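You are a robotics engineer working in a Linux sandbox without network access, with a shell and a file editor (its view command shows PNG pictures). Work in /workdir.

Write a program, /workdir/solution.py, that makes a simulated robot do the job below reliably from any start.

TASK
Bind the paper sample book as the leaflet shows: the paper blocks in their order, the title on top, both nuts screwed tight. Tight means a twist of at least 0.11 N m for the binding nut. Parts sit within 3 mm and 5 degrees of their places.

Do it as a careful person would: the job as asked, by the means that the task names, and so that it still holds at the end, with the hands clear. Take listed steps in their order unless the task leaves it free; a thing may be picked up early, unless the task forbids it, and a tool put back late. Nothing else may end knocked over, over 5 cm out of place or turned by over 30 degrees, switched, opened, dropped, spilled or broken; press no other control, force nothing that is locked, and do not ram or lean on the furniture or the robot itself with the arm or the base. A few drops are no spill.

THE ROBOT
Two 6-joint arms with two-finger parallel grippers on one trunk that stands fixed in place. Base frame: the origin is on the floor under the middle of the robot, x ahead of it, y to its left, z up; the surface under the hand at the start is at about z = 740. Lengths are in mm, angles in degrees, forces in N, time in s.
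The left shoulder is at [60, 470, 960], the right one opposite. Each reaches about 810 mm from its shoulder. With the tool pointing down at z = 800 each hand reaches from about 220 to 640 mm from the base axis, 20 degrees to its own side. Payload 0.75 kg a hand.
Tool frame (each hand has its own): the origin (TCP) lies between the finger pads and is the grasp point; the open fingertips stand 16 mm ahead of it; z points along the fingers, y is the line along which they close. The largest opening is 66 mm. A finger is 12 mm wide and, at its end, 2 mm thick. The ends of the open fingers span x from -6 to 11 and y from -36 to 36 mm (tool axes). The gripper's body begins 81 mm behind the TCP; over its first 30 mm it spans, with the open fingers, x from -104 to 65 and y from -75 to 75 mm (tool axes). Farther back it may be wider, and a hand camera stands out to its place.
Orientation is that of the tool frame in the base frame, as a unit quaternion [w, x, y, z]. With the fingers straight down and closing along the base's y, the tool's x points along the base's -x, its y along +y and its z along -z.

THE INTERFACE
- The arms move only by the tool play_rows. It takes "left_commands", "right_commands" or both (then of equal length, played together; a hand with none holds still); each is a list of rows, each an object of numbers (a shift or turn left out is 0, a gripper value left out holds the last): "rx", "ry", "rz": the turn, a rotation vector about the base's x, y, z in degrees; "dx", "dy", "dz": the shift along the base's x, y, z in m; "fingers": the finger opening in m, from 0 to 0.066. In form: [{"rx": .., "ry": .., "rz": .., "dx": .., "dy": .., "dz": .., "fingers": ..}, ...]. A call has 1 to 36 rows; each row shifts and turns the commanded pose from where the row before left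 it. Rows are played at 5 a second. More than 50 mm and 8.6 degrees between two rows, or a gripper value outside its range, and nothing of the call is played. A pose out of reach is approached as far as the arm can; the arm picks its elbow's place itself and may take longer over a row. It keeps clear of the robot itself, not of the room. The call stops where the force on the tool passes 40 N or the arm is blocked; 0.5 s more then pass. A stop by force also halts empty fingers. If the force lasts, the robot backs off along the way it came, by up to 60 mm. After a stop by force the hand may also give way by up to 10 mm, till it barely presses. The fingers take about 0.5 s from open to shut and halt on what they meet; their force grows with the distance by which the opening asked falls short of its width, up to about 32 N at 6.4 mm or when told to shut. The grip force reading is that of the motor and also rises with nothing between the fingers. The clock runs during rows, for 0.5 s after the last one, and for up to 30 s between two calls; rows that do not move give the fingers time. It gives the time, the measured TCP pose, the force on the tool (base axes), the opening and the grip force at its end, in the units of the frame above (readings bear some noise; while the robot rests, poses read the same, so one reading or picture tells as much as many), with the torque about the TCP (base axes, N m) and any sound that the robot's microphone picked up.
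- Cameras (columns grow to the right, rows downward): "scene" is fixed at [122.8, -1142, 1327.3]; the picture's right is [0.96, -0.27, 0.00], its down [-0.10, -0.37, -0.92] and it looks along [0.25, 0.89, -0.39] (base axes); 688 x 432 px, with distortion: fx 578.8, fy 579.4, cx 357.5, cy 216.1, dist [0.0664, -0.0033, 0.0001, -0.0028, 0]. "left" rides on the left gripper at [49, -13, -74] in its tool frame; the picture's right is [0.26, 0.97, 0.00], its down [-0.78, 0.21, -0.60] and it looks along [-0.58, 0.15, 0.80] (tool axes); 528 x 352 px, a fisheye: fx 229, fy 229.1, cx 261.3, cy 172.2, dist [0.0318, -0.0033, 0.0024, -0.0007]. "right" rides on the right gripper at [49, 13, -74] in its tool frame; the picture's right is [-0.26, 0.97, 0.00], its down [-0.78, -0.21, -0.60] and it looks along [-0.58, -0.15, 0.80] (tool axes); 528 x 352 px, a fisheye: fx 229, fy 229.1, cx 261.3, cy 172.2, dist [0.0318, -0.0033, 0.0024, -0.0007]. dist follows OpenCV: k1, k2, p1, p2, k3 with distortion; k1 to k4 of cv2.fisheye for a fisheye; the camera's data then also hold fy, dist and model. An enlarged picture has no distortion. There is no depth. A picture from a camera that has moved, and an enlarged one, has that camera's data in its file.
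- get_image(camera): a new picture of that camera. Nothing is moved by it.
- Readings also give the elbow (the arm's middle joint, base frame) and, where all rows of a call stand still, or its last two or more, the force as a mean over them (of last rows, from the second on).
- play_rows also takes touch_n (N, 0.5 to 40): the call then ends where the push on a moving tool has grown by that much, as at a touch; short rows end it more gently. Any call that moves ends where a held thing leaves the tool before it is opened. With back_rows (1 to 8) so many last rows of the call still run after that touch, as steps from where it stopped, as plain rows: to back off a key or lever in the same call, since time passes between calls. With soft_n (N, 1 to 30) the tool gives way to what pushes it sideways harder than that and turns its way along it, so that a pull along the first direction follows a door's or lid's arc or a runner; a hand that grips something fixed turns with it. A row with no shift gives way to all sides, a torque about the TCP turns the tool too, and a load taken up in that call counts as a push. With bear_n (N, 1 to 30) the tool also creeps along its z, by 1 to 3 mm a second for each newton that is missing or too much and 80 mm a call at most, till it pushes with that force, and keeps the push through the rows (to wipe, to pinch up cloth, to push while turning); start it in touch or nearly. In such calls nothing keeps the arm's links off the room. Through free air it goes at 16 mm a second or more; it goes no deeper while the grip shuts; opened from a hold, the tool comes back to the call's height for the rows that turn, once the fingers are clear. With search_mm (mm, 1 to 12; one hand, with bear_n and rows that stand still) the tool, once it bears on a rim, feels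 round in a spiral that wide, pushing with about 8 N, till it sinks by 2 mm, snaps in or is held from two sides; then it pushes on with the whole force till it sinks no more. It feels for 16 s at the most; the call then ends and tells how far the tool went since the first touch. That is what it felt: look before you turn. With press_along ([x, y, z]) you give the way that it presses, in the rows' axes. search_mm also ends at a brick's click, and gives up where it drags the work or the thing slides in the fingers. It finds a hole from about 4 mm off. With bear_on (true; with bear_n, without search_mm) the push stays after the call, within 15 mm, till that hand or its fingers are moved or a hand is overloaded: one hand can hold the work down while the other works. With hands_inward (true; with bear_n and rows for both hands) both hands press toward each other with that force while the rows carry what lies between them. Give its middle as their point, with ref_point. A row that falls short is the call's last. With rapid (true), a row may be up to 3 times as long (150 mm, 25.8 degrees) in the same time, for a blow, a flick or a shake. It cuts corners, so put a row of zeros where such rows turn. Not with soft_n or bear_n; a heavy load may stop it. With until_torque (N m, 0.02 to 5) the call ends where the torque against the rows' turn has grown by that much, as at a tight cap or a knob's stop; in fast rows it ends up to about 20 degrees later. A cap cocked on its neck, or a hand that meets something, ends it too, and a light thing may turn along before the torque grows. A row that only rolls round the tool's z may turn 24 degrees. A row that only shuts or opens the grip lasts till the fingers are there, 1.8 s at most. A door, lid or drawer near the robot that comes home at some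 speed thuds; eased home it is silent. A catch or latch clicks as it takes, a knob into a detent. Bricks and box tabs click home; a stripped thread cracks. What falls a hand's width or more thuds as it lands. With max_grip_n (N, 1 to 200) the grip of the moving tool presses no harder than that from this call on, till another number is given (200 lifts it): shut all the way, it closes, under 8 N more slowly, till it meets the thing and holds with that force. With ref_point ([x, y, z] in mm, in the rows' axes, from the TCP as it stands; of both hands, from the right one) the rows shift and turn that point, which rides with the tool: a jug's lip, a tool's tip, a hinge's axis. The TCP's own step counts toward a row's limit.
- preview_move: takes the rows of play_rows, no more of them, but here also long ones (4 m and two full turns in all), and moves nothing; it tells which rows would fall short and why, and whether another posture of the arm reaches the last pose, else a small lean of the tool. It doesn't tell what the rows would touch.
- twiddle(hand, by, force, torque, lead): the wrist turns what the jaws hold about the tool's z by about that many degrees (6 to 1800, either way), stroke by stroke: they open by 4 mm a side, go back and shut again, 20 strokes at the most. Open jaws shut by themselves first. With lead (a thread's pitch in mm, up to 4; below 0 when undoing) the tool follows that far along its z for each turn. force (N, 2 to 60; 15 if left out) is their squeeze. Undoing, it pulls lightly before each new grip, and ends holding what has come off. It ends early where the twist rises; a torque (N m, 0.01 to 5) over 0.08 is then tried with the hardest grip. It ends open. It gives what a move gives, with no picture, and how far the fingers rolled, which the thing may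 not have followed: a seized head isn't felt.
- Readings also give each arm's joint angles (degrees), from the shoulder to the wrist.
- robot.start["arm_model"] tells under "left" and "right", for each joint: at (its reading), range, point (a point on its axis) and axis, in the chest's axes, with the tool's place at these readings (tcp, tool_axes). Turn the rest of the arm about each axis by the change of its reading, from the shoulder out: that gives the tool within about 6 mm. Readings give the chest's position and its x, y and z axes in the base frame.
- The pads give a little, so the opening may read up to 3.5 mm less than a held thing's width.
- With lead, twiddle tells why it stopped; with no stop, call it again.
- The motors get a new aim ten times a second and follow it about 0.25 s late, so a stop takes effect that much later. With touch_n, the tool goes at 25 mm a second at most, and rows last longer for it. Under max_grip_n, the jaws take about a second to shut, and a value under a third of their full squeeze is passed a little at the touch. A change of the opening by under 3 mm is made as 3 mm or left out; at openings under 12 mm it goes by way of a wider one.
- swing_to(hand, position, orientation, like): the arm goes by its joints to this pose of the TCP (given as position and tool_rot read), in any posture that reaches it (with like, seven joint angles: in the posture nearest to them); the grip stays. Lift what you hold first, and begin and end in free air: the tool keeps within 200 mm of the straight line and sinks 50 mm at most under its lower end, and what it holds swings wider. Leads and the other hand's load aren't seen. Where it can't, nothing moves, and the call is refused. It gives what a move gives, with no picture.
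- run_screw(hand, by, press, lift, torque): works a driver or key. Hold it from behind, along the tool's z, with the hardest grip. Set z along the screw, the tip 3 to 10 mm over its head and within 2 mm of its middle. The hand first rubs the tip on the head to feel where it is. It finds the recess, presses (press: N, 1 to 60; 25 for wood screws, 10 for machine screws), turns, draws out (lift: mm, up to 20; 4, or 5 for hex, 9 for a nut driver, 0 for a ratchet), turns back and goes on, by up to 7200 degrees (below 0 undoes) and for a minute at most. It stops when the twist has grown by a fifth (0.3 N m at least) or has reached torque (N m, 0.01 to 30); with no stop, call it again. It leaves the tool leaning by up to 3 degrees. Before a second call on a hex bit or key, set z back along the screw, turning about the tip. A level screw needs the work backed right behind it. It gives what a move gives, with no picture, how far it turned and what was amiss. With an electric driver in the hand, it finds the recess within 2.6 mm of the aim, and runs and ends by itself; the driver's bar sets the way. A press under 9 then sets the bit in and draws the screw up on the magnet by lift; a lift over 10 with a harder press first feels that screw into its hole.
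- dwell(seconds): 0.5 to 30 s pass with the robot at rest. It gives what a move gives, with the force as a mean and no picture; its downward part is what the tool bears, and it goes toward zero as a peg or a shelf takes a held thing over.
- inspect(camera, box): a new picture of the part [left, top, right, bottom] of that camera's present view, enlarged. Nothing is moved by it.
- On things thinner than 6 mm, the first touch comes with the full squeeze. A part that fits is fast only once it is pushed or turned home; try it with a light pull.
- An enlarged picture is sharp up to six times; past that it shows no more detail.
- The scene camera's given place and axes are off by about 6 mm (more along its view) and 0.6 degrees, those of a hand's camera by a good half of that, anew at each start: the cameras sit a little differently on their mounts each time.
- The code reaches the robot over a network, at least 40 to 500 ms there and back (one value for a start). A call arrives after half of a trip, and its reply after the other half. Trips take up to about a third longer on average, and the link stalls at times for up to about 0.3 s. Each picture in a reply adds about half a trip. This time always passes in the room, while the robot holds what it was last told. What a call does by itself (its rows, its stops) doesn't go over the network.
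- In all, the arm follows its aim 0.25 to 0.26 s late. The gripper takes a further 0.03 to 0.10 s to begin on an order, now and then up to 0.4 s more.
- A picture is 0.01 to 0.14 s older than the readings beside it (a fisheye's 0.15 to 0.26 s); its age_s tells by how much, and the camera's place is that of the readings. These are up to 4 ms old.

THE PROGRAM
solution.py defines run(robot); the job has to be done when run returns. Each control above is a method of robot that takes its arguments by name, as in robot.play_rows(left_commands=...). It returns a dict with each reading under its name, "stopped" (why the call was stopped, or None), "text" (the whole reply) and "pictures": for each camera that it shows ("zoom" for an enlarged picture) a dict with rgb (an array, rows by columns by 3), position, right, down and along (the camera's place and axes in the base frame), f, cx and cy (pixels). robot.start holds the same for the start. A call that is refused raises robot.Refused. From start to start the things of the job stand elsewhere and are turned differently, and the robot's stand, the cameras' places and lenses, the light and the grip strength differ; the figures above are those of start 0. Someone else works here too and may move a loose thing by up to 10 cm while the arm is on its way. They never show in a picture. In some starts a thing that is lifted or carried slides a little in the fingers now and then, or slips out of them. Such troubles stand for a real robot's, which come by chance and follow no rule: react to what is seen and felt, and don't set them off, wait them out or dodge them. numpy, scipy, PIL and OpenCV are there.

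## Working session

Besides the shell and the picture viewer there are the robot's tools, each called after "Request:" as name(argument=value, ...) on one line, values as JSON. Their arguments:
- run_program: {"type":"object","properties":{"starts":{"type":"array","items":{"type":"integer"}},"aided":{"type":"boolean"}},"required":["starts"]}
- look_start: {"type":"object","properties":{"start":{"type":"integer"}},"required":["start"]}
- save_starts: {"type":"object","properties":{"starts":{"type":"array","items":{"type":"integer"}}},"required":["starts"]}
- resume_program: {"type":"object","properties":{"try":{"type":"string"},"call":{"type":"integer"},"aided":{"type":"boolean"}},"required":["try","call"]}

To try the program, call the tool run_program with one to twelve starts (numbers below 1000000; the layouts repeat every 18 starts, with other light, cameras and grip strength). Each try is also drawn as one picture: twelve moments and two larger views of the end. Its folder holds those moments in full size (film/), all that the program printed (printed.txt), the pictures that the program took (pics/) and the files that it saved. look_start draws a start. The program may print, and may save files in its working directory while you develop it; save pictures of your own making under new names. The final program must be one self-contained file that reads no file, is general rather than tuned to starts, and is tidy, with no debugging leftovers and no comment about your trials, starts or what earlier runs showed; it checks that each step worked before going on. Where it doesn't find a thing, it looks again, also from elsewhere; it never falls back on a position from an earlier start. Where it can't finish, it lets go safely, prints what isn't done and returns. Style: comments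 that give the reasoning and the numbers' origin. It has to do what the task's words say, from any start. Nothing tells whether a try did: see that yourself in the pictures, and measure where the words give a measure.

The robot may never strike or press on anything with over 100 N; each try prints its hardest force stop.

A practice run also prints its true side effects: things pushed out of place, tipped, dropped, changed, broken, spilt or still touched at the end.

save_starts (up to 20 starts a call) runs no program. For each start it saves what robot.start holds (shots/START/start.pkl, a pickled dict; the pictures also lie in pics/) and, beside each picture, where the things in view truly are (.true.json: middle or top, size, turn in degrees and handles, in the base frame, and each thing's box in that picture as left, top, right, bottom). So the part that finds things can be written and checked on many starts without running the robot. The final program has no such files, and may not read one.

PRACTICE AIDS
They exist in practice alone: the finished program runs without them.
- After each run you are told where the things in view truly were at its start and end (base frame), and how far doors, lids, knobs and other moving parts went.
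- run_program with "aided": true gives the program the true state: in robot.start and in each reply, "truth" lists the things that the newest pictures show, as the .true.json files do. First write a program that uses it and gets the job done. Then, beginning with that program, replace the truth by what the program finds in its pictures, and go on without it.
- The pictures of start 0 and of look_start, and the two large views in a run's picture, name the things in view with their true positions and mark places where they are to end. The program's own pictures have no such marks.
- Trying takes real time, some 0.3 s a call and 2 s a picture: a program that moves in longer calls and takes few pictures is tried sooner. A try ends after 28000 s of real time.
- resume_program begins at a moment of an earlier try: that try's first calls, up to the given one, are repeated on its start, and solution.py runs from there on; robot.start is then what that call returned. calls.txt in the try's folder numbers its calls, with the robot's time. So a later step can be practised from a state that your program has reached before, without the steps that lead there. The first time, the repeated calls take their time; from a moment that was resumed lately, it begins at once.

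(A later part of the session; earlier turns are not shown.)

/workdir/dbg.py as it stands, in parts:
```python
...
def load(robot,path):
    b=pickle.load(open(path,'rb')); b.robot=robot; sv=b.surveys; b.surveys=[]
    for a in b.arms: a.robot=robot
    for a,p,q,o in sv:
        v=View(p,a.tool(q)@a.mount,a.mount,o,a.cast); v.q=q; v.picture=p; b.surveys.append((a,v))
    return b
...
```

```bash
cd /workdir && sed -n '/screwing on the first/,$p' runs/059_start87/out.txt | cut -c1-260; echo ======; sed -n '/screwing on the first/,$p' runs/059_start98/out.txt | cut -c1-260
```

```text
== screwing on the first nut call 420 pic 60 real 460
  nut [458.85 242.41 752.02] [0. 0. 1.] moved [-0.22 -0.29  0.86]
  nut miss [-0.31 -0.09 -0.79  0.22  0.02  0.06] lean 0
  held [ 0.93  0.16 11.48] tilt 2.1 share 0.99 0.96
  rough [ 0.09 -1.11  0.    0.06 -0.07 -0.15] 0.98 post [ 0.68 -0.52 -0.  ] 1.00
   low 5.2 7.3/2.7/-4.6 7.5/1.0/-5.0 7.5/1.0/-5.0 8.5/0.2/-4.9 8.6/0.6/-2.5 5.7/0.1/-3.6 5.2/0.2/-1.5 3.4/1.5/0.3 3.1/0.8/0.4 3.0/0.9/0.3 2.4/0.6/-0.1 2.4/0.3/-0.4 1.1/0.4/1.3 -2.2/0.9/0.5 -4.9/1.9/-0.2 -5.0/1.4/2.1 -5.1/0.2/4.9 -5.1/0.2/7.4 -5.2/0.2/8.9 tool 
  nut depth 5.2 7/2.7 7/1.0 8/1.0 8/0.2 9/0.6 6/0.1 5/0.2 3/1.5 3/0.8 3/0.9 2/0.6 2/0.3 1/0.4 -2/0.9 -5/1.9 -5/1.4 -5/0.2 -5/0.2 -5/0.2 push 8.9
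  on book [-39.31  19.38  57.01] 0.93
  hold [-1.84 -0.67 -1.08]
  round [383.53  40.56   4.89] miss [ -0.4    0.79 -34.  ]
   low 4.8 3.5/2.5/-5.1 3.7/0.7/-4.7 2.9/0.3/-3.3 -0.0/0.2/-3.9 -0.8/0.3/-2.5 -4.8/1.2/-3.9 tool [383.62  41.4  804.44] F [-2.4, 2.3, 0.8] lagch [-0.01  0.1   0.09 -0.13]
  round [383.73  40.08   6.23] miss [-0.05 -0.44 -1.37]
END OK call 494 real 593
======
== screwing on the first nut call 387 pic 55 real 469
  nut [298.07 318.35 751.35] [0. 0. 1.] moved [-0.68  0.01 -2.17]
  nut miss [-0.99  0.54 -2.58  0.07  0.24  0.04] lean 0
  held [ 2.06  0.68 16.38] tilt 1.4 share 1.01 0.97
  rough [ 0.47 -0.   -0.7   0.32 -0.05 -0.11] 0.98 post [ 0.82  0.21 -0.02] 1.00
   low 5.5 5.4/2.2/-4.1 5.7/1.1/-4.5 5.8/0.4/-4.7 5.7/0.3/-2.3 4.8/0.1/-0.7 3.7/0.9/0.8 0.9/1.5/-2.3 0.8/0.8/-2.4 0.9/0.7/-2.5 0.8/0.5/-2.8 -0.1/0.5/-1.2 -0.3/0.7/1.4 -3.8/1.5/0.4 -5.5/2.1/0.8 -5.5/1.5/2.6 -5.4/0.4/5.0 -5.5/0.5/7.3 -5.5/0.5/9.0 tool [336.39  5
  nut depth 5.5 5/2.2 6/1.1 6/0.4 6/0.3 5/0.1 4/0.9 1/1.5 1/0.8 1/0.7 1/0.5 -0/0.5 -0/0.7 -4/1.5 -5/2.1 -6/1.5 -5/0.4 -5/0.5 -5/0.5 push 9.0
  on book [-40.1   18.85  55.81] 0.91
  hold [-1.03 -0.79 -0.83]
  round [335.99  58.4    5.28] miss [  0.06  -1.82 -30.96]
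   low 1.1 4.6/2.4/-3.4 5.5/0.8/-3.8 5.5/0.5/-3.8 5.4/0.2/-1.4 4.4/0.7/0.2 2.0/0.6/0.2 0.7/0.4/1.7 -0.6/0.5/2.6 -0.9/0.5/4.9 -1.1/0.3/7.1 tool [335.62  59.37 806.64] F [0.7, 1.7, 1.5] lagch [-0.04 -0.2  -0.27 -0.42]
  round [336.06  58.82   5.36] miss [-0.51  0.44 -3.04]
   low 1.1 6.4/1.9/-4.0 6.3/0.3/-4.0 6.5/0.3/-1.7 6.5/0.5/0.6 3.1/0.7/-0.3 1.8/0.2/0.8 -0.2/0.1/1.2 -0.7/0.2/1.7 -0.9/0.2/3.9 -1.1/0.2/6.3 tool [335.86  59.9  807.06] F [-1.5, 1.9, -0.5] lagch [-0.03 -0.2  -0.04 -0.34]
  round [336.15  59.     5.43] miss [-0.2   0.15 -3.45]
   low 1.0 5.5/2.0/-4.3 6.0/0.3/-4.8 6.0/0.4/-2.3 6.1/0.2/0.0 3.9/0.2/0.4 2.6/0.4/1.5 -0.7/1.0/0.9 -0.8/1.0/3.3 -1.0/0.7/5.4 tool [335.51  60.   807.94] F [-1.6, 1.9, -0.3] lagch [-0.02 -0.24  0.12 -0.28]
  round [336.58  59.12   5.61] miss [-0.02  0.81 -4.33]
   low 0.8 6.7/1.6/-4.3 7.0/0.4/-4.1 7.2/0.1/-1.8 5.9/0.1/-0.7 5.8/0.6/1.7 1.7/0.8/-0.3 1.5/0.8/-0.5 1.5/0.9/-0.7 1.4/0.5/-0.6 -0.1/1.3/0.2 -0.6/1.3/2.2 -0.8/0.9/4.3 -0.8/0.7/6.6 tool [335.98  60.   806.86] F [0.1, 1.3, 3.0] lagch [-0.04 -0.19  0.08 -0.23]
  round [337.36  58.57   5.77] miss [ 0.74  0.89 -3.23]
   low 0.6 7.2/1.3/-4.4 7.2/0.6/-5.2 7.3/1.1/-3.0 7.2/0.3/-2.9 7.1/0.4/-0.5 4.4/0.8/-0.9 1.9/0.7/-1.0 1.7/0.7/1.0 -0.6/0.8/0.9 -0.6/0.8/3.3 -0.6/0.7/5.6 tool [336.79  59.03 807.15] F [-0.6, 1.4, -0.8] lagch [-0.03 -0.22  0.1  -0.18]
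  round [337.23  59.05   5.22] miss [-1.01  0.41 -3.55]
   low 0.7 4.5/2.8/-4.6 4.4/0.2/-4.7 4.4/0.7/-2.4 4.6/0.2/0.0 1.2/0.8/-1.1 -0.6/0.8/-0.5 -0.6/0.4/2.0 -0.7/0.5/4.1 -0.7/0.6/6.5 tool [337.55  60.42 807.1 ] F [0.3, -0.4, -1.0] lagch [-0.03 -0.37  0.21 -0.15]
  round [337.44  58.81   5.9 ] miss [ 0.24 -0.59 -3.5 ]
END OK call 535 real 796
```

```bash
cd /workdir && for n in 90 77 83 84; do echo == $n; grep -E "PRE|pick lower|pick miss|slipped|stopped" runs/059_start$n/out.txt | cut -c1-220; done
```

```text
== 90
  pick lower 10/4.2 7/0.1 5/0.6 2/0.3 0/0.9 -2/1.0 -5/3.8 -7/0.2 -8/0.2 -8/0.2 -8/0.4 -8/0.5 -8/0.6 push 8.1
  pick miss [-1.12 -0.43 -1.77 -0.45 -0.5   0.28] grip [ 0.   0.  -0.5] tilt 0 1
  pick lower 8/4.7 6/0.6 4/0.4 1/0.2 -1/1.1 -4/3.5 -8/0.7 -9/0.8 push -0.2
  pick miss [-0.54 -0.18 -0.87  0.02 -0.24  0.09] grip [ 0.   0.  -0.5] tilt 0 1
  PRE green block share 1.00 vis 0.97 change [ 0.17 -0.21 -0.16 -0.07  0.03 -0.04] side 0.7 pic 40
  pick lower 8/2.2 7/0.5 7/0.5 6/0.3 3/0.4 3/0.6 -1/1.6 -3/0.9 -5/2.0 -10/1.1 push -0.8
  pick miss [-0.04  0.13  0.16  0.14 -0.68  0.12] grip [ 0.   0.  -0.5] tilt 1 2
  PRE yellow block share 1.00 vis 0.98 change [ 0.01  0.17 -0.05  0.12  0.12  0.01] side -0.3 pic 44
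  pick lower 9/4.6 7/0.2 4/1.6 4/0.2 1/0.2 -0/0.8 -3/1.8 -5/2.2 -8/1.5 -8/1.2 -8/0.8 -8/0.6 -8/0.7 -8/0.7 -8/0.6 push 9.0
  pick miss [-0.23 -1.18 -1.68 -0.01 -0.81  0.29] grip [ 0.   0.  -0.5] tilt 0 1
  PRE pink block share 1.00 vis 1.00 change [-0.71  0.88 -0.97 -0.05 -0.01  0.11] side 0.9 pic 49
  pick lower 7/3.9 7/0.4 7/1.0 7/0.7 4/0.9 1/0.6 0/0.7 -3/1.5 -4/2.6 -9/1.7 push -0.5
  pick miss [ 0.58 -0.39 -0.26 -0.16 -0.89 -0.07] grip [ 0.   0.  -0.5] tilt 0 1
  PRE white block share 1.00 vis 0.98 change [ 0.2   0.05 -0.3  -0.01 -0.03  0.  ] side -0.9 pic 54
  pick lower 8/2.2 8/0.5 8/1.0 5/0.7 3/1.0 2/0.4 2/0.3 0/1.1 -1/0.7 -3/1.4 -3/0.5 push 6.0
  pick miss [ 0.07 -0.16 -4.61  0.61 -0.38 -0.13] grip [ 0.   0.  -3.5] tilt 1 0
  PRE front cover share 1.00 vis 0.99 change [-0.24  0.85 -0.89  0.1  -0.59  0.1 ] side 1.1 pic 59
== 77
  pick lower 7/2.6 6/0.4 6/0.4 5/0.6 3/0.2 1/0.3 -0/0.4 -3/0.4 -7/2.2 -12/0.6 push -2.7
  pick miss [ 0.    0.24  2.14  0.12 -0.1   0.03] grip [ 0.  -0.  -0.5] tilt 0 20
  PRE blue block share 1.00 vis 0.89 change [-0.23 -0.23  0.06 -0.03 -0.   -0.  ] side -0.2 pic 34
  pick lower 9/4.3 9/0.5 6/1.0 4/0.9 -0/0.6 -2/0.6 -5/2.8 -10/2.4 push -1.9
  pick miss [ 1.28 -0.8   0.37 -0.3  -0.53 -0.16] grip [ 0.   0.  -0.5] tilt 0 20
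  PRE green block share 1.00 vis 0.94 change [-0.05 -0.21  0.02  0.08  0.05 -0.01] side -1.2 pic 39
  pick lower 4/2.9 3/0.9 3/0.9 2/0.4 -1/1.3 -3/0.4 -5/1.5 -9/0.4 -11/0.4 push -0.0
  pick miss [ 0.14 -0.43  0.91 -0.46  0.39  0.09] grip [-30.    0.    0.5] tilt 1 24
  PRE yellow block share 1.00 vis 0.64 change [ 0.19  0.5   0.9   0.56 -0.5  -0.  ] side -0.8 pic 43
  pick lower 10/2.7 8/0.6 6/0.3 4/0.3 1/0.5 -1/1.0 -4/2.1 -7/3.1 -8/1.1 -10/0.3 push -0.1
  pick miss [-0.44  0.6   0.07  0.05 -0.57 -0.21] grip [ 0.  -0.  -0.5] tilt 0 20
  PRE pink block share 1.00 vis 0.91 change [-0.21 -0.09 -0.36  0.04  0.02  0.04] side -0.4 pic 48
  pick lower 8/3.0 8/0.7 8/0.7 8/0.8 8/0.7 3/0.2 3/1.3 1/0.3 -1/0.8 -4/1.2 -5/1.6 -11/1.3 push 0.2
  pick miss [ 1.13 -0.29  1.43  0.07 -0.65 -0.07] grip [ 0.   0.  -0.5] tilt 0 25
  PRE white block share 1.00 vis 0.93 change [ 0.12  0.05 -0.08  0.03 -0.    0.01] side -1.3 pic 53
  pick lower 6/2.2 6/0.3 7/0.5 7/0.5 7/0.5 2/0.7 1/0.7 -4/2.1 -5/1.6 -9/2.9 push -6.2
  pick miss [ 1.56 -0.21 -0.33 -0.17 -1.03 -0.35] grip [ 0.  -0.  -3.5] tilt 0 20
  PRE front cover share 1.00 vis 0.91 change [-0.24 -0.03 -0.25 -0.17 -0.19  0.07] side 1.8 pic 58
== 83
  pick lower 9/3.0 7/1.5 7/1.6 7/1.8 7/0.5 7/0.5 6/0.2 5/0.2 -0/0.5 -3/1.6 -3/0.2 -6/1.4 -10/1.5 push -0.1
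  pick miss [ 0.51  0.64  0.66  0.08 -0.16  0.02] grip [ 0.  -0.  -0.5] tilt 0 20
  PRE blue block share 1.00 vis 0.93 change [ 0.15 -0.1   0.07  0.01 -0.08  0.09] side 0.5 pic 34
  pick lower 7/3.4 8/1.3 8/0.4 7/1.0 4/0.6 1/0.9 -2/1.9 -5/3.5 -7/0.2 -9/0.7 push -0.5
  pick miss [-0.11  0.14 -0.44  0.44 -0.57  0.05] grip [ 0.   0.  -0.5] tilt 0 16
  PRE green block share 1.00 vis 0.97 change [ 0.21 -0.26  0.04 -0.08  0.06 -0.07] side 0.2 pic 39
  pick lower 5/0.6 7/1.6 6/1.1 6/0.4 6/0.9 4/0.1 4/0.2 1/0.1 -4/2.3 -6/0.5 -12/0.6 push 0.5
  pick miss [-0.04 -0.3   0.73 -0.13 -0.32  0.21] grip [ 0.   0.  -0.5] tilt 1 20
  PRE yellow block share 1.00 vis 0.97 change [ 0.36 -0.12  0.22  0.18 -0.07  0.  ] side 0.1 pic 43
  pick lower 7/4.9 8/0.5 7/0.3 4/0.3 3/0.4 1/0.8 -3/1.6 -5/1.9 -8/0.5 -8/0.2 -10/0.2 push 0.6
  pick miss [ 0.27  0.17  0.17 -0.36 -0.19 -0.24] grip [ 0.  -0.  -0.5] tilt 0 20
  PRE pink block share 1.00 vis 0.93 change [-0.3   0.28  0.29  0.02 -0.01  0.01] side 0.6 pic 48
  pick lower 9/1.6 8/0.3 6/0.4 5/0.6 1/0.7 0/0.7 -1/0.4 -5/2.9 -10/0.3 push -0.4
  pick miss [-0.61  0.14  0.08 -0.02  0.03  0.28] grip [ 0.   0.  -0.5] tilt 0 20
  PRE white block share 1.00 vis 0.97 change [ 0.35 -0.25  0.14  0.01 -0.04 -0.02] side 0.8 pic 53
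  pick lower 10/0.7 9/0.2 7/0.5 7/0.9 5/0.3 4/0.6 -2/0.5 -3/1.1 -6/1.8 -8/1.3 push -3.2
  pick miss [ 1.09 -0.19 -1.19  0.23 -0.32  0.01] grip [45.   -0.   -2.17] tilt 0 25
  PRE front cover share 1.01 vis 0.57 change [-0.76 -0.28  2.51 -0.93 -0.15 -0.05] side -0.5 pic 58
== 84
  pick lower 10/3.7 9/0.6 5/1.1 5/1.1 5/1.0 2/1.1 2/0.3 -1/1.1 -1/1.1 -5/2.3 -9/0.8 push 0.4
  pick miss [-1.21 -0.03 -0.31  0.58 -0.25  0.26] grip [ 0.   0.  -0.5] tilt 0 1
  PRE blue block share 1.00 vis 0.90 change [-0.1   0.41 -0.43  0.05 -0.05 -0.07] side -0.8 pic 35
  pick lower 8/3.5 8/0.8 6/0.4 5/0.4 2/1.0 2/0.5 1/0.4 -3/3.4 -5/4.3 -10/2.4 push 0.3
  pick miss [ 0.72 -0.94  0.06 -0.69 -0.92  0.02] grip [ 0.   0.  -0.5] tilt 0 1
  PRE green block share 1.00 vis 0.94 change [ 0.1  -0.19  0.    0.01  0.07 -0.03] side -0.8 pic 40
  pick lower 7/2.6 7/1.0 7/0.6 6/1.0 4/0.7 0/0.3 -1/0.9 -3/0.9 -6/2.0 -10/1.7 push 0.1
  pick miss [ 0.78 -0.48  0.28 -0.18 -0.65 -0.09] grip [ 0.   0.  -0.5] tilt 1 1
  PRE yellow block share 1.00 vis 0.95 change [ 0.05 -0.1  -0.09  0.39  0.06  0.  ] side -0.9 pic 44
   [stopped 212 play_rows: stopped in row 8 (left hand): the held thing left the tool; the commanded pose is now the measured one]
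The yellow block has slipped out of the left hand.
  pick miss [-1.53 -0.74 -1.68  0.04 -0.15 -0.14] grip [ 0.    0.31 -3.24] tilt 21 15
  PRE yellow block share 1.00 vis 0.97 change [-0.28  0.12 -0.38 -0.17  0.1   0.04] side 0.9 pic 48
  pick lower 7/2.9 5/0.6 4/0.8 4/0.5 3/1.0 3/1.0 1/0.5 -0/0.7 -4/0.6 -8/0.9 -9/0.8 push -2.4
  pick miss [-0.06  0.19 -0.55 -0.4   0.07  0.36] grip [ 0.   0.  -0.5] tilt 0 1
  PRE yellow block share 0.99 vis 0.89 change [-0.37  0.4  -0.17  0.36 -0.05 -0.07] side 0.3 pic 52
  pick lower 9/4.5 6/0.7 4/0.3 2/0.2 -0/1.1 -3/1.0 -5/2.2 -9/0.7 push -0.5
  pick miss [-0.39 -0.32 -0.26 -0.02 -0.46  0.01] grip [ 0.   0.  -0.5] tilt 0 0
  PRE pink block share 1.00 vis 0.89 change [-0.11  0.54 -0.23 -0.04 -0.   -0.01] side 0.3 pic 56
   [stopped 318 play_rows: stopped in row 6 (right hand): the held thing left the tool; the commanded pose is now the measured one]
The pink block has slipped out of the right hand.
  pick lower 8/2.9 8/1.3 8/1.1 8/0.8 8/0.8 5/0.2 4/0.2 2/1.0 -1/0.6 -5/2.4 -7/1.6 -9/0.4 push 1.0
  pick miss [-0.33  0.72 -0.42  0.15 -0.27  0.14] grip [ 0.   0.  -0.5] tilt 0 0
  PRE pink block share 1.00 vis 0.97 change [ 0.01 -0.16 -0.21 -0.04 -0.02 -0.  ] side 0.4 pic 62
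  pick lower 8/3.4 8/0.5 8/0.4 5/0.2 2/0.2 -0/0.5 -3/1.5 -4/1.3 -8/0.6 -10/0.6 push 0.4
  pick miss [-0.43 -0.7  -0.2  -0.01 -0.71  0.  ] grip [ 0.   0.  -0.5] tilt 0 1
  PRE white block share 1.00 vis 0.95 change [ 0.25 -0.   -0.13  0.06 -0.04  0.06] side 0.2 pic 67
  pick lower 9/2.1 9/0.1 6/0.8 2/0.4 1/0.8 -2/0.7 -5/0.5 -7/0.5 push -0.1
  pick miss [-0.4   0.13 -0.72  0.63 -0.24  0.09] grip [ 0.   0.  -3.5] tilt 0 0
  PRE front cover share 1.00 vis 0.89 change [-0.    0.04 -0.63  0.05 -0.44 -0.05] side -0.3 pic 72
```

```bash
cd /workdir && ls runs/059_start98 runs/059_start98/film | head -50; tail -40 runs/059_start98/calls.txt | cut -c1-200; cat sheet.py; cat d72.py
```

```text
runs/059_start98:
calls.txt
film
film.png
log.pkl
out.txt
pics
printed.txt
s0.pkl
s1.pkl
s2.pkl
s3.pkl
s4.pkl
s5.pkl
s6.pkl
solution.py

runs/059_start98/film:
00_0s.png
01_41s.png
02_74s.png
03_120s.png
04_172s.png
05_215s.png
06_298s.png
07_371s.png
08_522s.png
09_719s.png
10_799s.png
11_887s.png
496 827.6 s play_rows
497 828.8 s play_rows
498 830.0 s play_rows
499 831.2 s play_rows
500 832.4 s play_rows
501 832.8 s inspect
502 834.5 s play_rows
503 835.7 s play_rows
504 836.8 s play_rows
505 838.0 s play_rows
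506 839.2 s play_rows
507 840.5 s play_rows
508 841.7 s play_rows
509 842.9 s play_rows
510 844.1 s play_rows
511 845.3 s play_rows
512 846.6 s play_rows
513 847.8 s play_rows
514 849.0 s play_rows
515 849.4 s inspect
516 851.0 s play_rows
517 852.2 s play_rows
518 853.4 s play_rows
519 854.6 s play_rows
520 855.8 s play_rows
521 857.0 s play_rows
522 858.3 s play_rows
523 859.5 s play_rows
524 860.8 s play_rows
525 862.0 s play_rows
526 863.2 s play_rows
527 863.6 s inspect
528 865.2 s play_rows
529 867.1 s play_rows
530 868.5 s play_rows
531 875.6 s play_rows
532 877.1 s play_rows
533 879.7 s play_rows
534 881.4 s play_rows
535 886.9 s play_rows
import sys,glob,os
from PIL import Image,ImageDraw
run,a,b,ncol,size=sys.argv[1],*map(int,sys.argv[2:6])
fs=sorted((f for f in glob.glob('runs/%s/pics/*.png'%run) if a<=int(os.path.basename(f).split('_')[0])<=b),key=lambda f:int(os.path.basename(f).split('_')[0]))
W=Image.new('RGB',(size*ncol,size*((len(fs)+ncol-1)//ncol)))
for k,f in enumerate(fs):
    i=Image.open(f).convert('RGB'); i.thumbnail((size,size)); ImageDraw.Draw(i).text((3,3),os.path.basename(f),fill='red'); W.paste(i,(size*(k%ncol),size*(k//ncol)))
W.save('view/a.png'); print(len(fs))
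import sys,json; sys.path.insert(0,'/workdir')
from dbg import *
from PIL import Image
def get(run,name,side,opening):
    p=json.load(open('runs/%s/pics/%s.json'%(run,name))); p['rgb']=np.array(Image.open('runs/%s/pics/%s.png'%(run,name)).convert('RGB'))
    class R: pass
    r=R(); r.start=pickle.load(open('shots/4/start.pkl','rb')); a=Arm(r,side)
    cam=given_camera(p); v=View(p,cam,a.mount,opening); return v,cam@inv(a.mount),a
def fingers(v,tool,opening):
    o=finger_outline(opening); keep=v.clear.copy(); v.clear[:]=1
    best=max((Fit(v,tool@shift(*s),lambda e:o,(9,9,9,.3,.3,.3),3) for s in product((-6,0,6),repeat=3)),key=lambda f:f.matched.sum())
    v.clear[:]=keep; return best
if __name__=='__main__':
  for name in ('538_zoom','551_zoom','566_zoom','576_zoom','621_zoom','677_zoom'):
    v,tool,a=get('057_start87',name,'left',34); f=fingers(v,tool,34)
    n=Nut(); n.floor=786; n.on_book=True; n.pose=shift(*carry(f.pose,(1.3,0,7))); 
    v=View(dict(rgb=v.rgb,f=v.focal[0],cx=v.centre[0],cy=v.centre[1]),v.camera,inv(f.pose)@v.camera,34)
    fit=max((Fit(v,n.pose@shift(x,y,z),n.outline,(5,5,5,5,5,.1),3) for x,y,z in product((-3,0,3),repeat=3)),key=lambda f:f.share+f.clarity)
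    print(name,'fingers %.2f'%f.matched.mean(),to_vector(inv(tool)@f.pose)[:3],'nut in tool',carry(inv(f.pose@NUT_HELD),fit.pose[:3,3]),'%.2f %.2f'%(fit.share,fit.clarity),'tilt %.1f'%tilt_of(inv(f.pose)@fit.pose),'cam',v.camera[:3,3])
  v,tool,a=get('057_start90','172_zoom','left',66); f=fingers(v,tool,66)
  g=Part('green block','green',124.8,57.8,8); v=View(dict(rgb=v.rgb,f=v.focal[0],cx=v.centre[0],cy=v.centre[1]),v.camera,inv(f.pose)@v.camera,66)
  for b in g.spot(v)[:1]:
    fit=g.measure(v,b,12); print('90 fingers %.2f'%f.matched.mean(),to_vector(inv(tool)@f.pose)[:3],'block',to_vector(fit.pose),fit.share,'in tool',to_vector(inv(f.pose)@fit.pose@DOWN))
```

View /workdir/runs/059_start98/film.png

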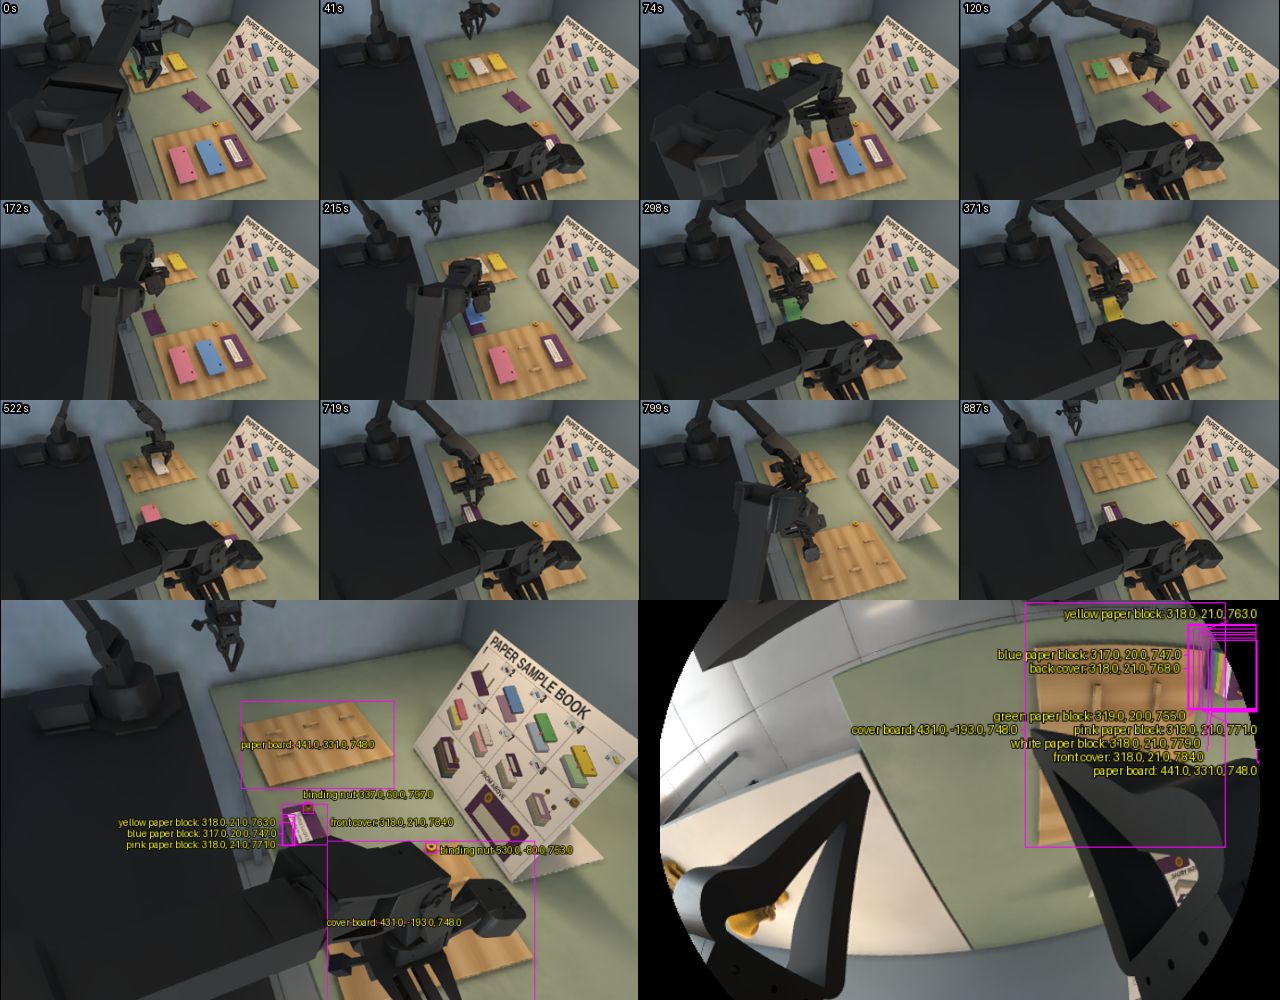

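```bash
cd /workdir && python sheet.py 059_start98 440 535 4 330; cat > d74.py <<'E'
import sys; sys.path.insert(0,'/workdir')
from dbg import *
L=pickle.load(open('runs/059_start98/log.pkl','rb'))
for p in L['play'][-85:-8]:
    print(p['side'][0],p['n'],'q',p['q'],'cmd-q',None if p['qc'] is None else p['qc']-p['q'],'F',p['F'],p['M'])
E
python d74.py | cut -c1-200
```

```text
10
l 24 q [ 57.18  35.69  78.54  -2.3   66.3  144.1 ] cmd-q [-0.05 -0.48 -0.15  0.03 -0.39  0.03] F [-2.5, 3.1, 0.2] [-0.05, -0.06, 0.0]
l 1 q [ 56.92  36.54  79.73  -2.48  63.73 143.56] cmd-q [-0.09 -0.19  0.26 -0.09 -0.25  0.05] F [-0.2, -0.9, 0.8] [0.05, 0.06, 0.02]
l 1 q [ 56.94  36.92  79.72  -2.49  63.81 164.82] cmd-q [-0.12 -0.57  0.27 -0.08 -0.33  0.18] F [0.5, -0.3, 0.7] [0.06, 0.06, 0.03]
l 2 q [ 57.01  37.39  80.44  -2.44  62.39 164.92] cmd-q [ 0.15 -0.09  0.03  0.04 -0.11  0.39] F [0.4, -0.9, 0.9] [0.04, 0.02, 0.01]
l 2 q [ 57.01  39.04  80.59  -2.43  61.21 164.94] cmd-q [ 0.14 -0.32  0.4  -0.03 -0.66  0.37] F [-0.7, -0.6, 1.6] [0.06, 0.02, 0.01]
l 1 q [ 56.97  39.09  80.31  -1.73  60.9  164.55] cmd-q [-0.04 -0.71  0.12 -0.15 -0.83  0.23] F [-0.4, 2.0, -0.5] [0.04, 0.0, -0.02]
l 1 q [ 56.97  39.08  80.31  -1.88  60.87 164.51] cmd-q [-0.05 -0.71  0.12 -0.24 -0.23  0.41] F [0.0, -0.7, 0.8] [0.01, 0.06, -0.01]
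l 1 q [ 56.94  39.1   80.31  -1.86  60.9  164.67] cmd-q [-0.02 -0.43  0.12 -0.22 -0.24  0.33] F [-0.5, 0.4, 1.2] [0.0, 0.02, -0.05]
l 1 q [ 56.95  39.2   80.31  -2.16  60.97 164.84] cmd-q [-0.02 -0.24  0.11  0.18 -0.32 -0.01] F [-0.8, 2.0, 0.7] [-0.03, 0.01, -0.01]
l 1 q [ 56.93  39.49  80.3   -1.8   61.07 164.65] cmd-q [-0.01 -0.24  0.12  0.03 -0.48  0.07] F [-1.5, 1.7, 0.7] [0.01, -0.04, 0.01]
l 1 q [ 56.93  39.61  80.34  -1.77  60.83 164.6 ] cmd-q [-0.01 -0.07  0.08 -0.17 -0.32  0.19] F [-0.3, -0.4, 1.3] [0.08, 0.05, 0.02]
l 1 q [ 56.93  39.79  80.3   -1.78  60.88 164.64] cmd-q [-0.    0.04  0.12 -0.2  -0.3   0.2 ] F [-0.5, 0.9, 3.8] [-0.03, 0.01, -0.03]
l 1 q [ 56.93  39.82  80.3   -1.78  60.86 164.55] cmd-q [-0.    0.3   0.12 -0.18 -0.5   0.25] F [-0.8, 1.6, 7.7] [-0.03, 0.15, 0.0]
l 1 q [ 56.92  39.85  80.29  -1.8   60.8  164.42] cmd-q [ 0.    0.57  0.13 -0.16 -0.47  0.43] F [-1.7, 3.7, 9.9] [-0.12, 0.15, -0.04]
l 1 q [ 56.87  39.93  80.11  -1.71  61.03 164.22] cmd-q [-0.04 -1.01  0.02 -0.08 -0.47  0.13] F [0.7, 1.7, 1.5] [-0.06, 0.03, -0.06]
l 2 q [ 57.01  38.76  80.6   -2.43  61.64 165.39] cmd-q [ 0.14 -1.99  0.29 -0.19 -0.29  0.34] F [2.6, -4.4, -1.4] [0.03, 0.04, 0.01]
l 1 q [ 57.01  38.74  80.76  -2.3   60.97 165.68] cmd-q [ 0.09 -0.47  0.33 -0.19 -0.67  0.16] F [-0.3, 0.5, 2.0] [0.04, 0.01, -0.04]
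l 1 q [ 57.    38.73  80.8   -2.11  60.39 164.99] cmd-q [-0.05 -0.73 -0.25 -0.02 -0.47  0.16] F [-0.8, 1.8, 0.1] [0.07, 0.05, 0.0]
l 1 q [ 57.    38.76  80.69  -2.25  60.46 165.49] cmd-q [-0.06 -0.47 -0.13  0.05 -0.46  0.02] F [-1.7, 3.3, -0.1] [-0.03, -0.03, 0.02]
l 1 q [ 56.99  38.79  80.64  -2.25  60.48 165.48] cmd-q [-0.04 -0.2  -0.08  0.12 -0.26 -0.21] F [-1.1, 2.6, 0.8] [-0.01, -0.07, 0.01]
l 1 q [ 56.99  39.19  80.63  -1.93  60.53 165.17] cmd-q [-0.05 -0.31 -0.07 -0.1  -0.19  0.  ] F [-0.7, 2.6, 1.8] [-0.05, -0.04, -0.01]
l 1 q [ 57.01  39.35  80.62  -2.21  60.63 165.21] cmd-q [-0.07 -0.18 -0.06 -0.09 -0.31  0.22] F [-0.6, 2.0, 1.0] [-0.07, 0.03, 0.0]
l 1 q [ 57.01  39.59  80.6   -2.2   60.51 165.21] cmd-q [-0.07 -0.13 -0.04 -0.02 -0.24  0.3 ] F [0.6, 0.6, 1.9] [0.06, 0.04, 0.04]
l 1 q [ 57.    39.82  80.26  -2.17  60.86 165.52] cmd-q [-0.06 -0.07  0.3  -0.06 -0.68  0.  ] F [-2.0, 1.9, 3.6] [-0.15, 0.01, -0.01]
l 1 q [ 57.01  39.85  80.23  -2.2   60.89 165.53] cmd-q [-0.07  0.19  0.32 -0.01 -0.26 -0.23] F [1.0, -1.6, 6.4] [0.0, 0.11, 0.03]
l 1 q [ 56.92  39.87  80.24  -1.93  60.87 165.31] cmd-q [ 0.02  0.46  0.31 -0.3  -0.24  0.01] F [-0.7, 0.9, 9.1] [-0.1, 0.1, -0.02]
l 1 q [ 56.84  39.88  80.12  -1.78  61.15 165.09] cmd-q [ 0.01 -1.05 -0.07 -0.14 -0.54  0.22] F [-1.5, 1.9, -0.5] [-0.05, -0.05, 0.03]
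l 2 q [ 56.98  38.69  80.27  -2.38  61.9  165.53] cmd-q [ 0.17 -2.16  0.65 -0.26 -0.52  0.27] F [2.2, -3.3, -2.3] [-0.07, -0.01, -0.02]
l 1 q [ 57.04  38.64  81.14  -2.53  60.48 165.77] cmd-q [ 0.07 -0.1   0.15 -0.05 -0.26 -0.16] F [0.0, -1.2, 1.4] [0.03, 0.04, 0.0]
l 1 q [ 57.06  38.69  80.94  -2.31  60.19 165.18] cmd-q [-0.07 -0.83 -0.02  0.11 -0.66  0.06] F [-0.6, 0.9, 0.4] [0.07, -0.01, -0.03]
l 1 q [ 57.04  38.69  80.93  -2.47  60.27 165.61] cmd-q [-0.05 -0.55 -0.    0.02 -0.3   0.06] F [-1.9, 3.9, -0.3] [-0.03, -0.05, -0.04]
l 1 q [ 57.04  38.71  80.87  -2.41  60.29 165.46] cmd-q [-0.05 -0.28  0.05  0.17 -0.35 -0.1 ] F [-1.4, 1.4, 0.7] [-0.05, -0.01, -0.04]
l 1 q [ 56.97  38.96  80.89  -2.08  60.3  165.2 ] cmd-q [ 0.02 -0.23  0.04 -0.16 -0.25  0.23] F [-0.7, 2.0, 0.4] [-0.04, -0.08, -0.05]
l 1 q [ 56.96  39.12  80.88  -2.08  60.16 165.2 ] cmd-q [ 0.03 -0.1   0.05 -0.05 -0.17  0.14] F [-0.1, 1.2, 0.5] [0.09, 0.02, 0.0]
l 1 q [ 56.98  39.48  80.9   -2.09  60.35 165.21] cmd-q [ 0.01 -0.17  0.02 -0.03 -0.24  0.14] F [-1.7, 2.1, 1.9] [-0.04, -0.01, -0.03]
l 1 q [ 56.98  39.49  80.9   -2.09  60.35 165.21] cmd-q [ 0.01  0.11  0.02 -0.1  -0.66  0.19] F [-2.6, 3.1, 6.0] [-0.07, 0.11, 0.0]
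l 1 q [ 56.96  39.54  80.85  -2.09  60.3  165.02] cmd-q [ 0.03  0.36  0.07 -0.1  -0.62  0.38] F [-3.3, 3.6, 9.2] [-0.02, 0.22, -0.08]
l 1 q [ 56.95  39.53  80.59  -2.    60.67 164.85] cmd-q [-0.04 -1.11  0.04 -0.1  -0.52  0.18] F [-1.6, 1.9, -0.3] [-0.02, -0.05, 0.01]
l 2 q [ 56.94  38.34  80.49  -2.47  61.87 165.31] cmd-q [ 0.11 -1.94  0.13 -0.2  -0.43  0.23] F [2.8, -2.9, -2.1] [0.04, 0.09, -0.02]
l 1 q [ 56.98  38.82  80.55  -2.4   61.14 165.32] cmd-q [ 0.08 -0.24  0.51 -0.05 -0.74 -0.03] F [0.7, 0.1, 0.5] [0.07, 0.03, 0.0]
l 1 q [ 56.98  38.79  80.54  -2.2   60.76 165.23] cmd-q [-0.04 -0.74 -0.26 -0.05 -0.64 -0.17] F [-0.3, 2.3, 0.5] [0.05, 0.01, -0.03]
l 1 q [ 57.02  38.81  80.45  -2.42  60.82 165.22] cmd-q [-0.08 -0.46 -0.17  0.01 -0.58 -0.1 ] F [-1.3, 3.9, 0.5] [-0.08, -0.04, 0.0]
l 1 q [ 56.99  38.98  80.41  -2.35  60.88 165.09] cmd-q [-0.05 -0.34 -0.13 -0.08 -0.48  0.17] F [-2.3, 3.3, 0.4] [-0.06, -0.07, -0.01]
l 1 q [ 57.01  39.    80.41  -2.4   60.73 165.12] cmd-q [-0.07 -0.07 -0.12  0.06 -0.29  0.15] F [0.7, 1.2, 0.8] [0.03, 0.03, -0.04]
l 1 q [ 56.98  39.51  80.33  -2.39  61.19 165.38] cmd-q [-0.04 -0.29 -0.05  0.   -0.61 -0.02] F [-2.1, 2.7, 0.2] [-0.06, -0.05, -0.01]
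l 1 q [ 57.02  39.54  80.3   -2.33  60.79 165.38] cmd-q [-0.08 -0.32 -0.02  0.07 -0.4  -0.34] F [-0.1, 0.5, 0.7] [0.05, -0.02, -0.01]
l 1 q [ 56.99  39.56  80.27  -2.48  61.28 165.27] cmd-q [-0.05 -0.34  0.01 -0.   -0.52 -0.11] F [-2.0, 2.8, 1.0] [-0.12, 0.0, 0.02]
l 1 q [ 56.97  39.55  80.31  -2.36  60.88 165.32] cmd-q [-0.03 -0.33 -0.02  0.14 -0.42 -0.22] F [-0.4, -0.2, 1.0] [0.07, 0.02, -0.01]
l 1 q [ 56.97  39.75  80.27  -2.09  61.28 165.02] cmd-q [-0.03 -0.24  0.02 -0.11 -0.62 -0.05] F [-1.3, 2.1, 0.5] [-0.01, -0.01, -0.02]
l 1 q [ 56.97  39.81  80.26  -2.09  61.22 165.02] cmd-q [-0.03 -0.01  0.02 -0.27 -0.86  0.12] F [-1.2, 3.4, 3.4] [0.09, 0.07, 0.02]
l 1 q [ 56.98  39.85  80.23  -2.12  61.13 164.85] cmd-q [-0.04  0.24  0.06 -0.24 -0.81  0.28] F [-2.1, 4.2, 8.1] [0.05, 0.12, -0.07]
l 1 q [ 57.01  39.88  80.18  -2.26  61.11 164.95] cmd-q [-0.07  0.51  0.1  -0.13 -0.73  0.28] F [-2.4, 3.5, 9.7] [-0.01, 0.2, -0.02]
l 1 q [ 56.99  39.97  79.98  -2.24  61.32 164.84] cmd-q [-0.02 -1.19 -0.06 -0.02 -0.53  0.11] F [0.1, 1.3, 3.0] [-0.08, 0.06, -0.03]
l 2 q [ 56.97  38.62  80.    -2.7   62.07 165.37] cmd-q [-0.02 -2.03  0.56  0.02 -0.67 -0.04] F [1.9, -3.5, -2.5] [0.04, 0.0, -0.01]
l 1 q [ 57.01  38.83  80.42  -2.34  60.95 164.79] cmd-q [-0.04 -0.08  0.31  0.07 -0.57  0.09] F [0.5, -0.5, 0.5] [0.11, 0.04, -0.01]
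l 1 q [ 57.01  38.92  80.25  -2.68  60.79 165.33] cmd-q [-0.02 -0.87 -0.1   0.   -0.68  0.07] F [-0.6, 1.3, 0.1] [0.08, 0.07, -0.01]
l 1 q [ 56.98  38.96  80.16  -2.5   61.29 165.26] cmd-q [ 0.   -0.62 -0.01  0.09 -0.75 -0.19] F [-1.0, 1.2, 0.6] [0.05, 0.01, -0.01]
l 1 q [ 56.99  38.95  80.19  -2.41  61.02 165.2 ] cmd-q [-0.   -0.61 -0.05  0.03 -0.63 -0.22] F [-1.1, 0.6, 0.9] [0.08, -0.03, -0.02]
l 1 q [ 57.01  38.95  80.21  -2.44  60.81 165.22] cmd-q [-0.03 -0.32 -0.06 -0.03 -0.39 -0.21] F [-0.8, 2.2, 0.4] [-0.04, -0.06, -0.01]
l 1 q [ 57.    39.29  80.13  -2.67  61.15 165.32] cmd-q [-0.02 -0.37  0.01  0.08 -0.61 -0.25] F [-1.5, 3.1, 0.9] [-0.03, -0.02, 0.0]
l 1 q [ 56.99  39.59  80.11  -2.64  61.13 165.31] cmd-q [-0.   -0.38  0.04  0.28 -0.7  -0.38] F [-1.8, 3.2, 0.7] [-0.02, -0.05, -0.02]
l 1 q [ 57.09  39.65  80.07  -2.62  60.9  165.31] cmd-q [-0.11 -0.15  0.08  0.35 -0.45 -0.49] F [-0.2, 0.2, 1.8] [0.05, 0.0, 0.01]
l 1 q [ 57.09  39.96  79.97  -2.49  61.1  165.2 ] cmd-q [-0.11 -0.16  0.18 -0.29 -0.38  0.03] F [-1.5, 0.8, 2.8] [-0.13, 0.03, 0.02]
l 1 q [ 57.11  39.97  79.94  -2.57  61.11 165.18] cmd-q [-0.13  0.12  0.2  -0.28 -0.56  0.11] F [-1.5, 1.8, 5.9] [-0.1, 0.1, 0.01]
l 1 q [ 57.12  40.    79.91  -2.61  61.09 165.2 ] cmd-q [-0.14  0.38  0.24 -0.3  -0.49  0.2 ] F [-0.9, 1.3, 8.8] [-0.04, 0.19, -0.05]
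l 1 q [ 57.11  39.98  79.89  -2.62  61.1  165.19] cmd-q [-0.01 -1.1  -0.26 -0.   -0.29  0.01] F [-0.6, 1.4, -0.8] [-0.06, 0.02, -0.02]
l 2 q [ 56.96  38.73  79.9   -2.38  62.21 164.84] cmd-q [-0.13 -2.25  0.85  0.11 -0.82 -0.27] F [1.0, -4.1, -1.5] [-0.05, -0.08, -0.01]
l 1 q [ 56.94  38.89  80.88  -2.36  60.91 164.71] cmd-q [ 0.02 -0.23  0.34 -0.21 -0.59  0.  ] F [-0.9, 0.6, 0.4] [0.0, 0.0, -0.03]
l 1 q [ 56.94  38.91  80.88  -2.39  60.09 164.72] cmd-q [-0.02 -0.82 -0.21  0.03 -0.49 -0.03] F [-0.3, 0.3, 0.0] [0.08, -0.01, 0.0]
l 1 q [ 56.95  38.93  80.83  -2.32  60.   164.67] cmd-q [-0.04 -0.56 -0.16 -0.02 -0.21  0.01] F [0.2, 0.4, 1.0] [0.06, 0.03, -0.01]
l 1 q [ 56.95  38.94  80.77  -2.31  60.28 164.71] cmd-q [-0.03 -0.27 -0.1  -0.15 -0.28  0.08] F [-0.8, 0.9, 0.8] [0.05, 0.01, -0.03]
l 1 q [ 56.93  39.35  80.73  -2.58  60.39 164.82] cmd-q [-0.02 -0.4  -0.06  0.11 -0.43 -0.07] F [-1.8, 2.9, 0.0] [-0.06, -0.01, 0.0]
l 1 q [ 56.94  39.58  80.69  -2.54  60.4  164.82] cmd-q [-0.03 -0.33 -0.02  0.36 -0.45 -0.23] F [-1.0, 2.4, 0.7] [0.04, -0.03, -0.01]
l 1 q [ 56.95  39.58  80.71  -2.54  60.2  164.78] cmd-q [-0.04 -0.04 -0.04  0.29 -0.43 -0.14] F [-1.6, 2.1, 3.1] [0.06, 0.1, -0.02]
l 1 q [ 56.83  39.63  80.63  -2.23  60.31 164.49] cmd-q [ 0.09  0.21  0.05 -0.08 -0.49  0.22] F [-3.2, 4.2, 6.4] [-0.14, 0.04, -0.04]
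l 1 q [ 56.81  39.65  80.6   -2.21  60.32 164.43] cmd-q [ 0.1   0.48  0.07  0.28 -0.39 -0.03] F [-1.2, 3.6, 7.9] [-0.15, 0.1, -0.02]
l 1 q [ 56.81  39.71  80.42  -2.24  60.6  164.43] cmd-q [-0.02 -1.24 -0.03  0.02 -0.54  0.  ] F [0.3, -0.4, -1.0] [0.06, 0.06, 0.02]
```

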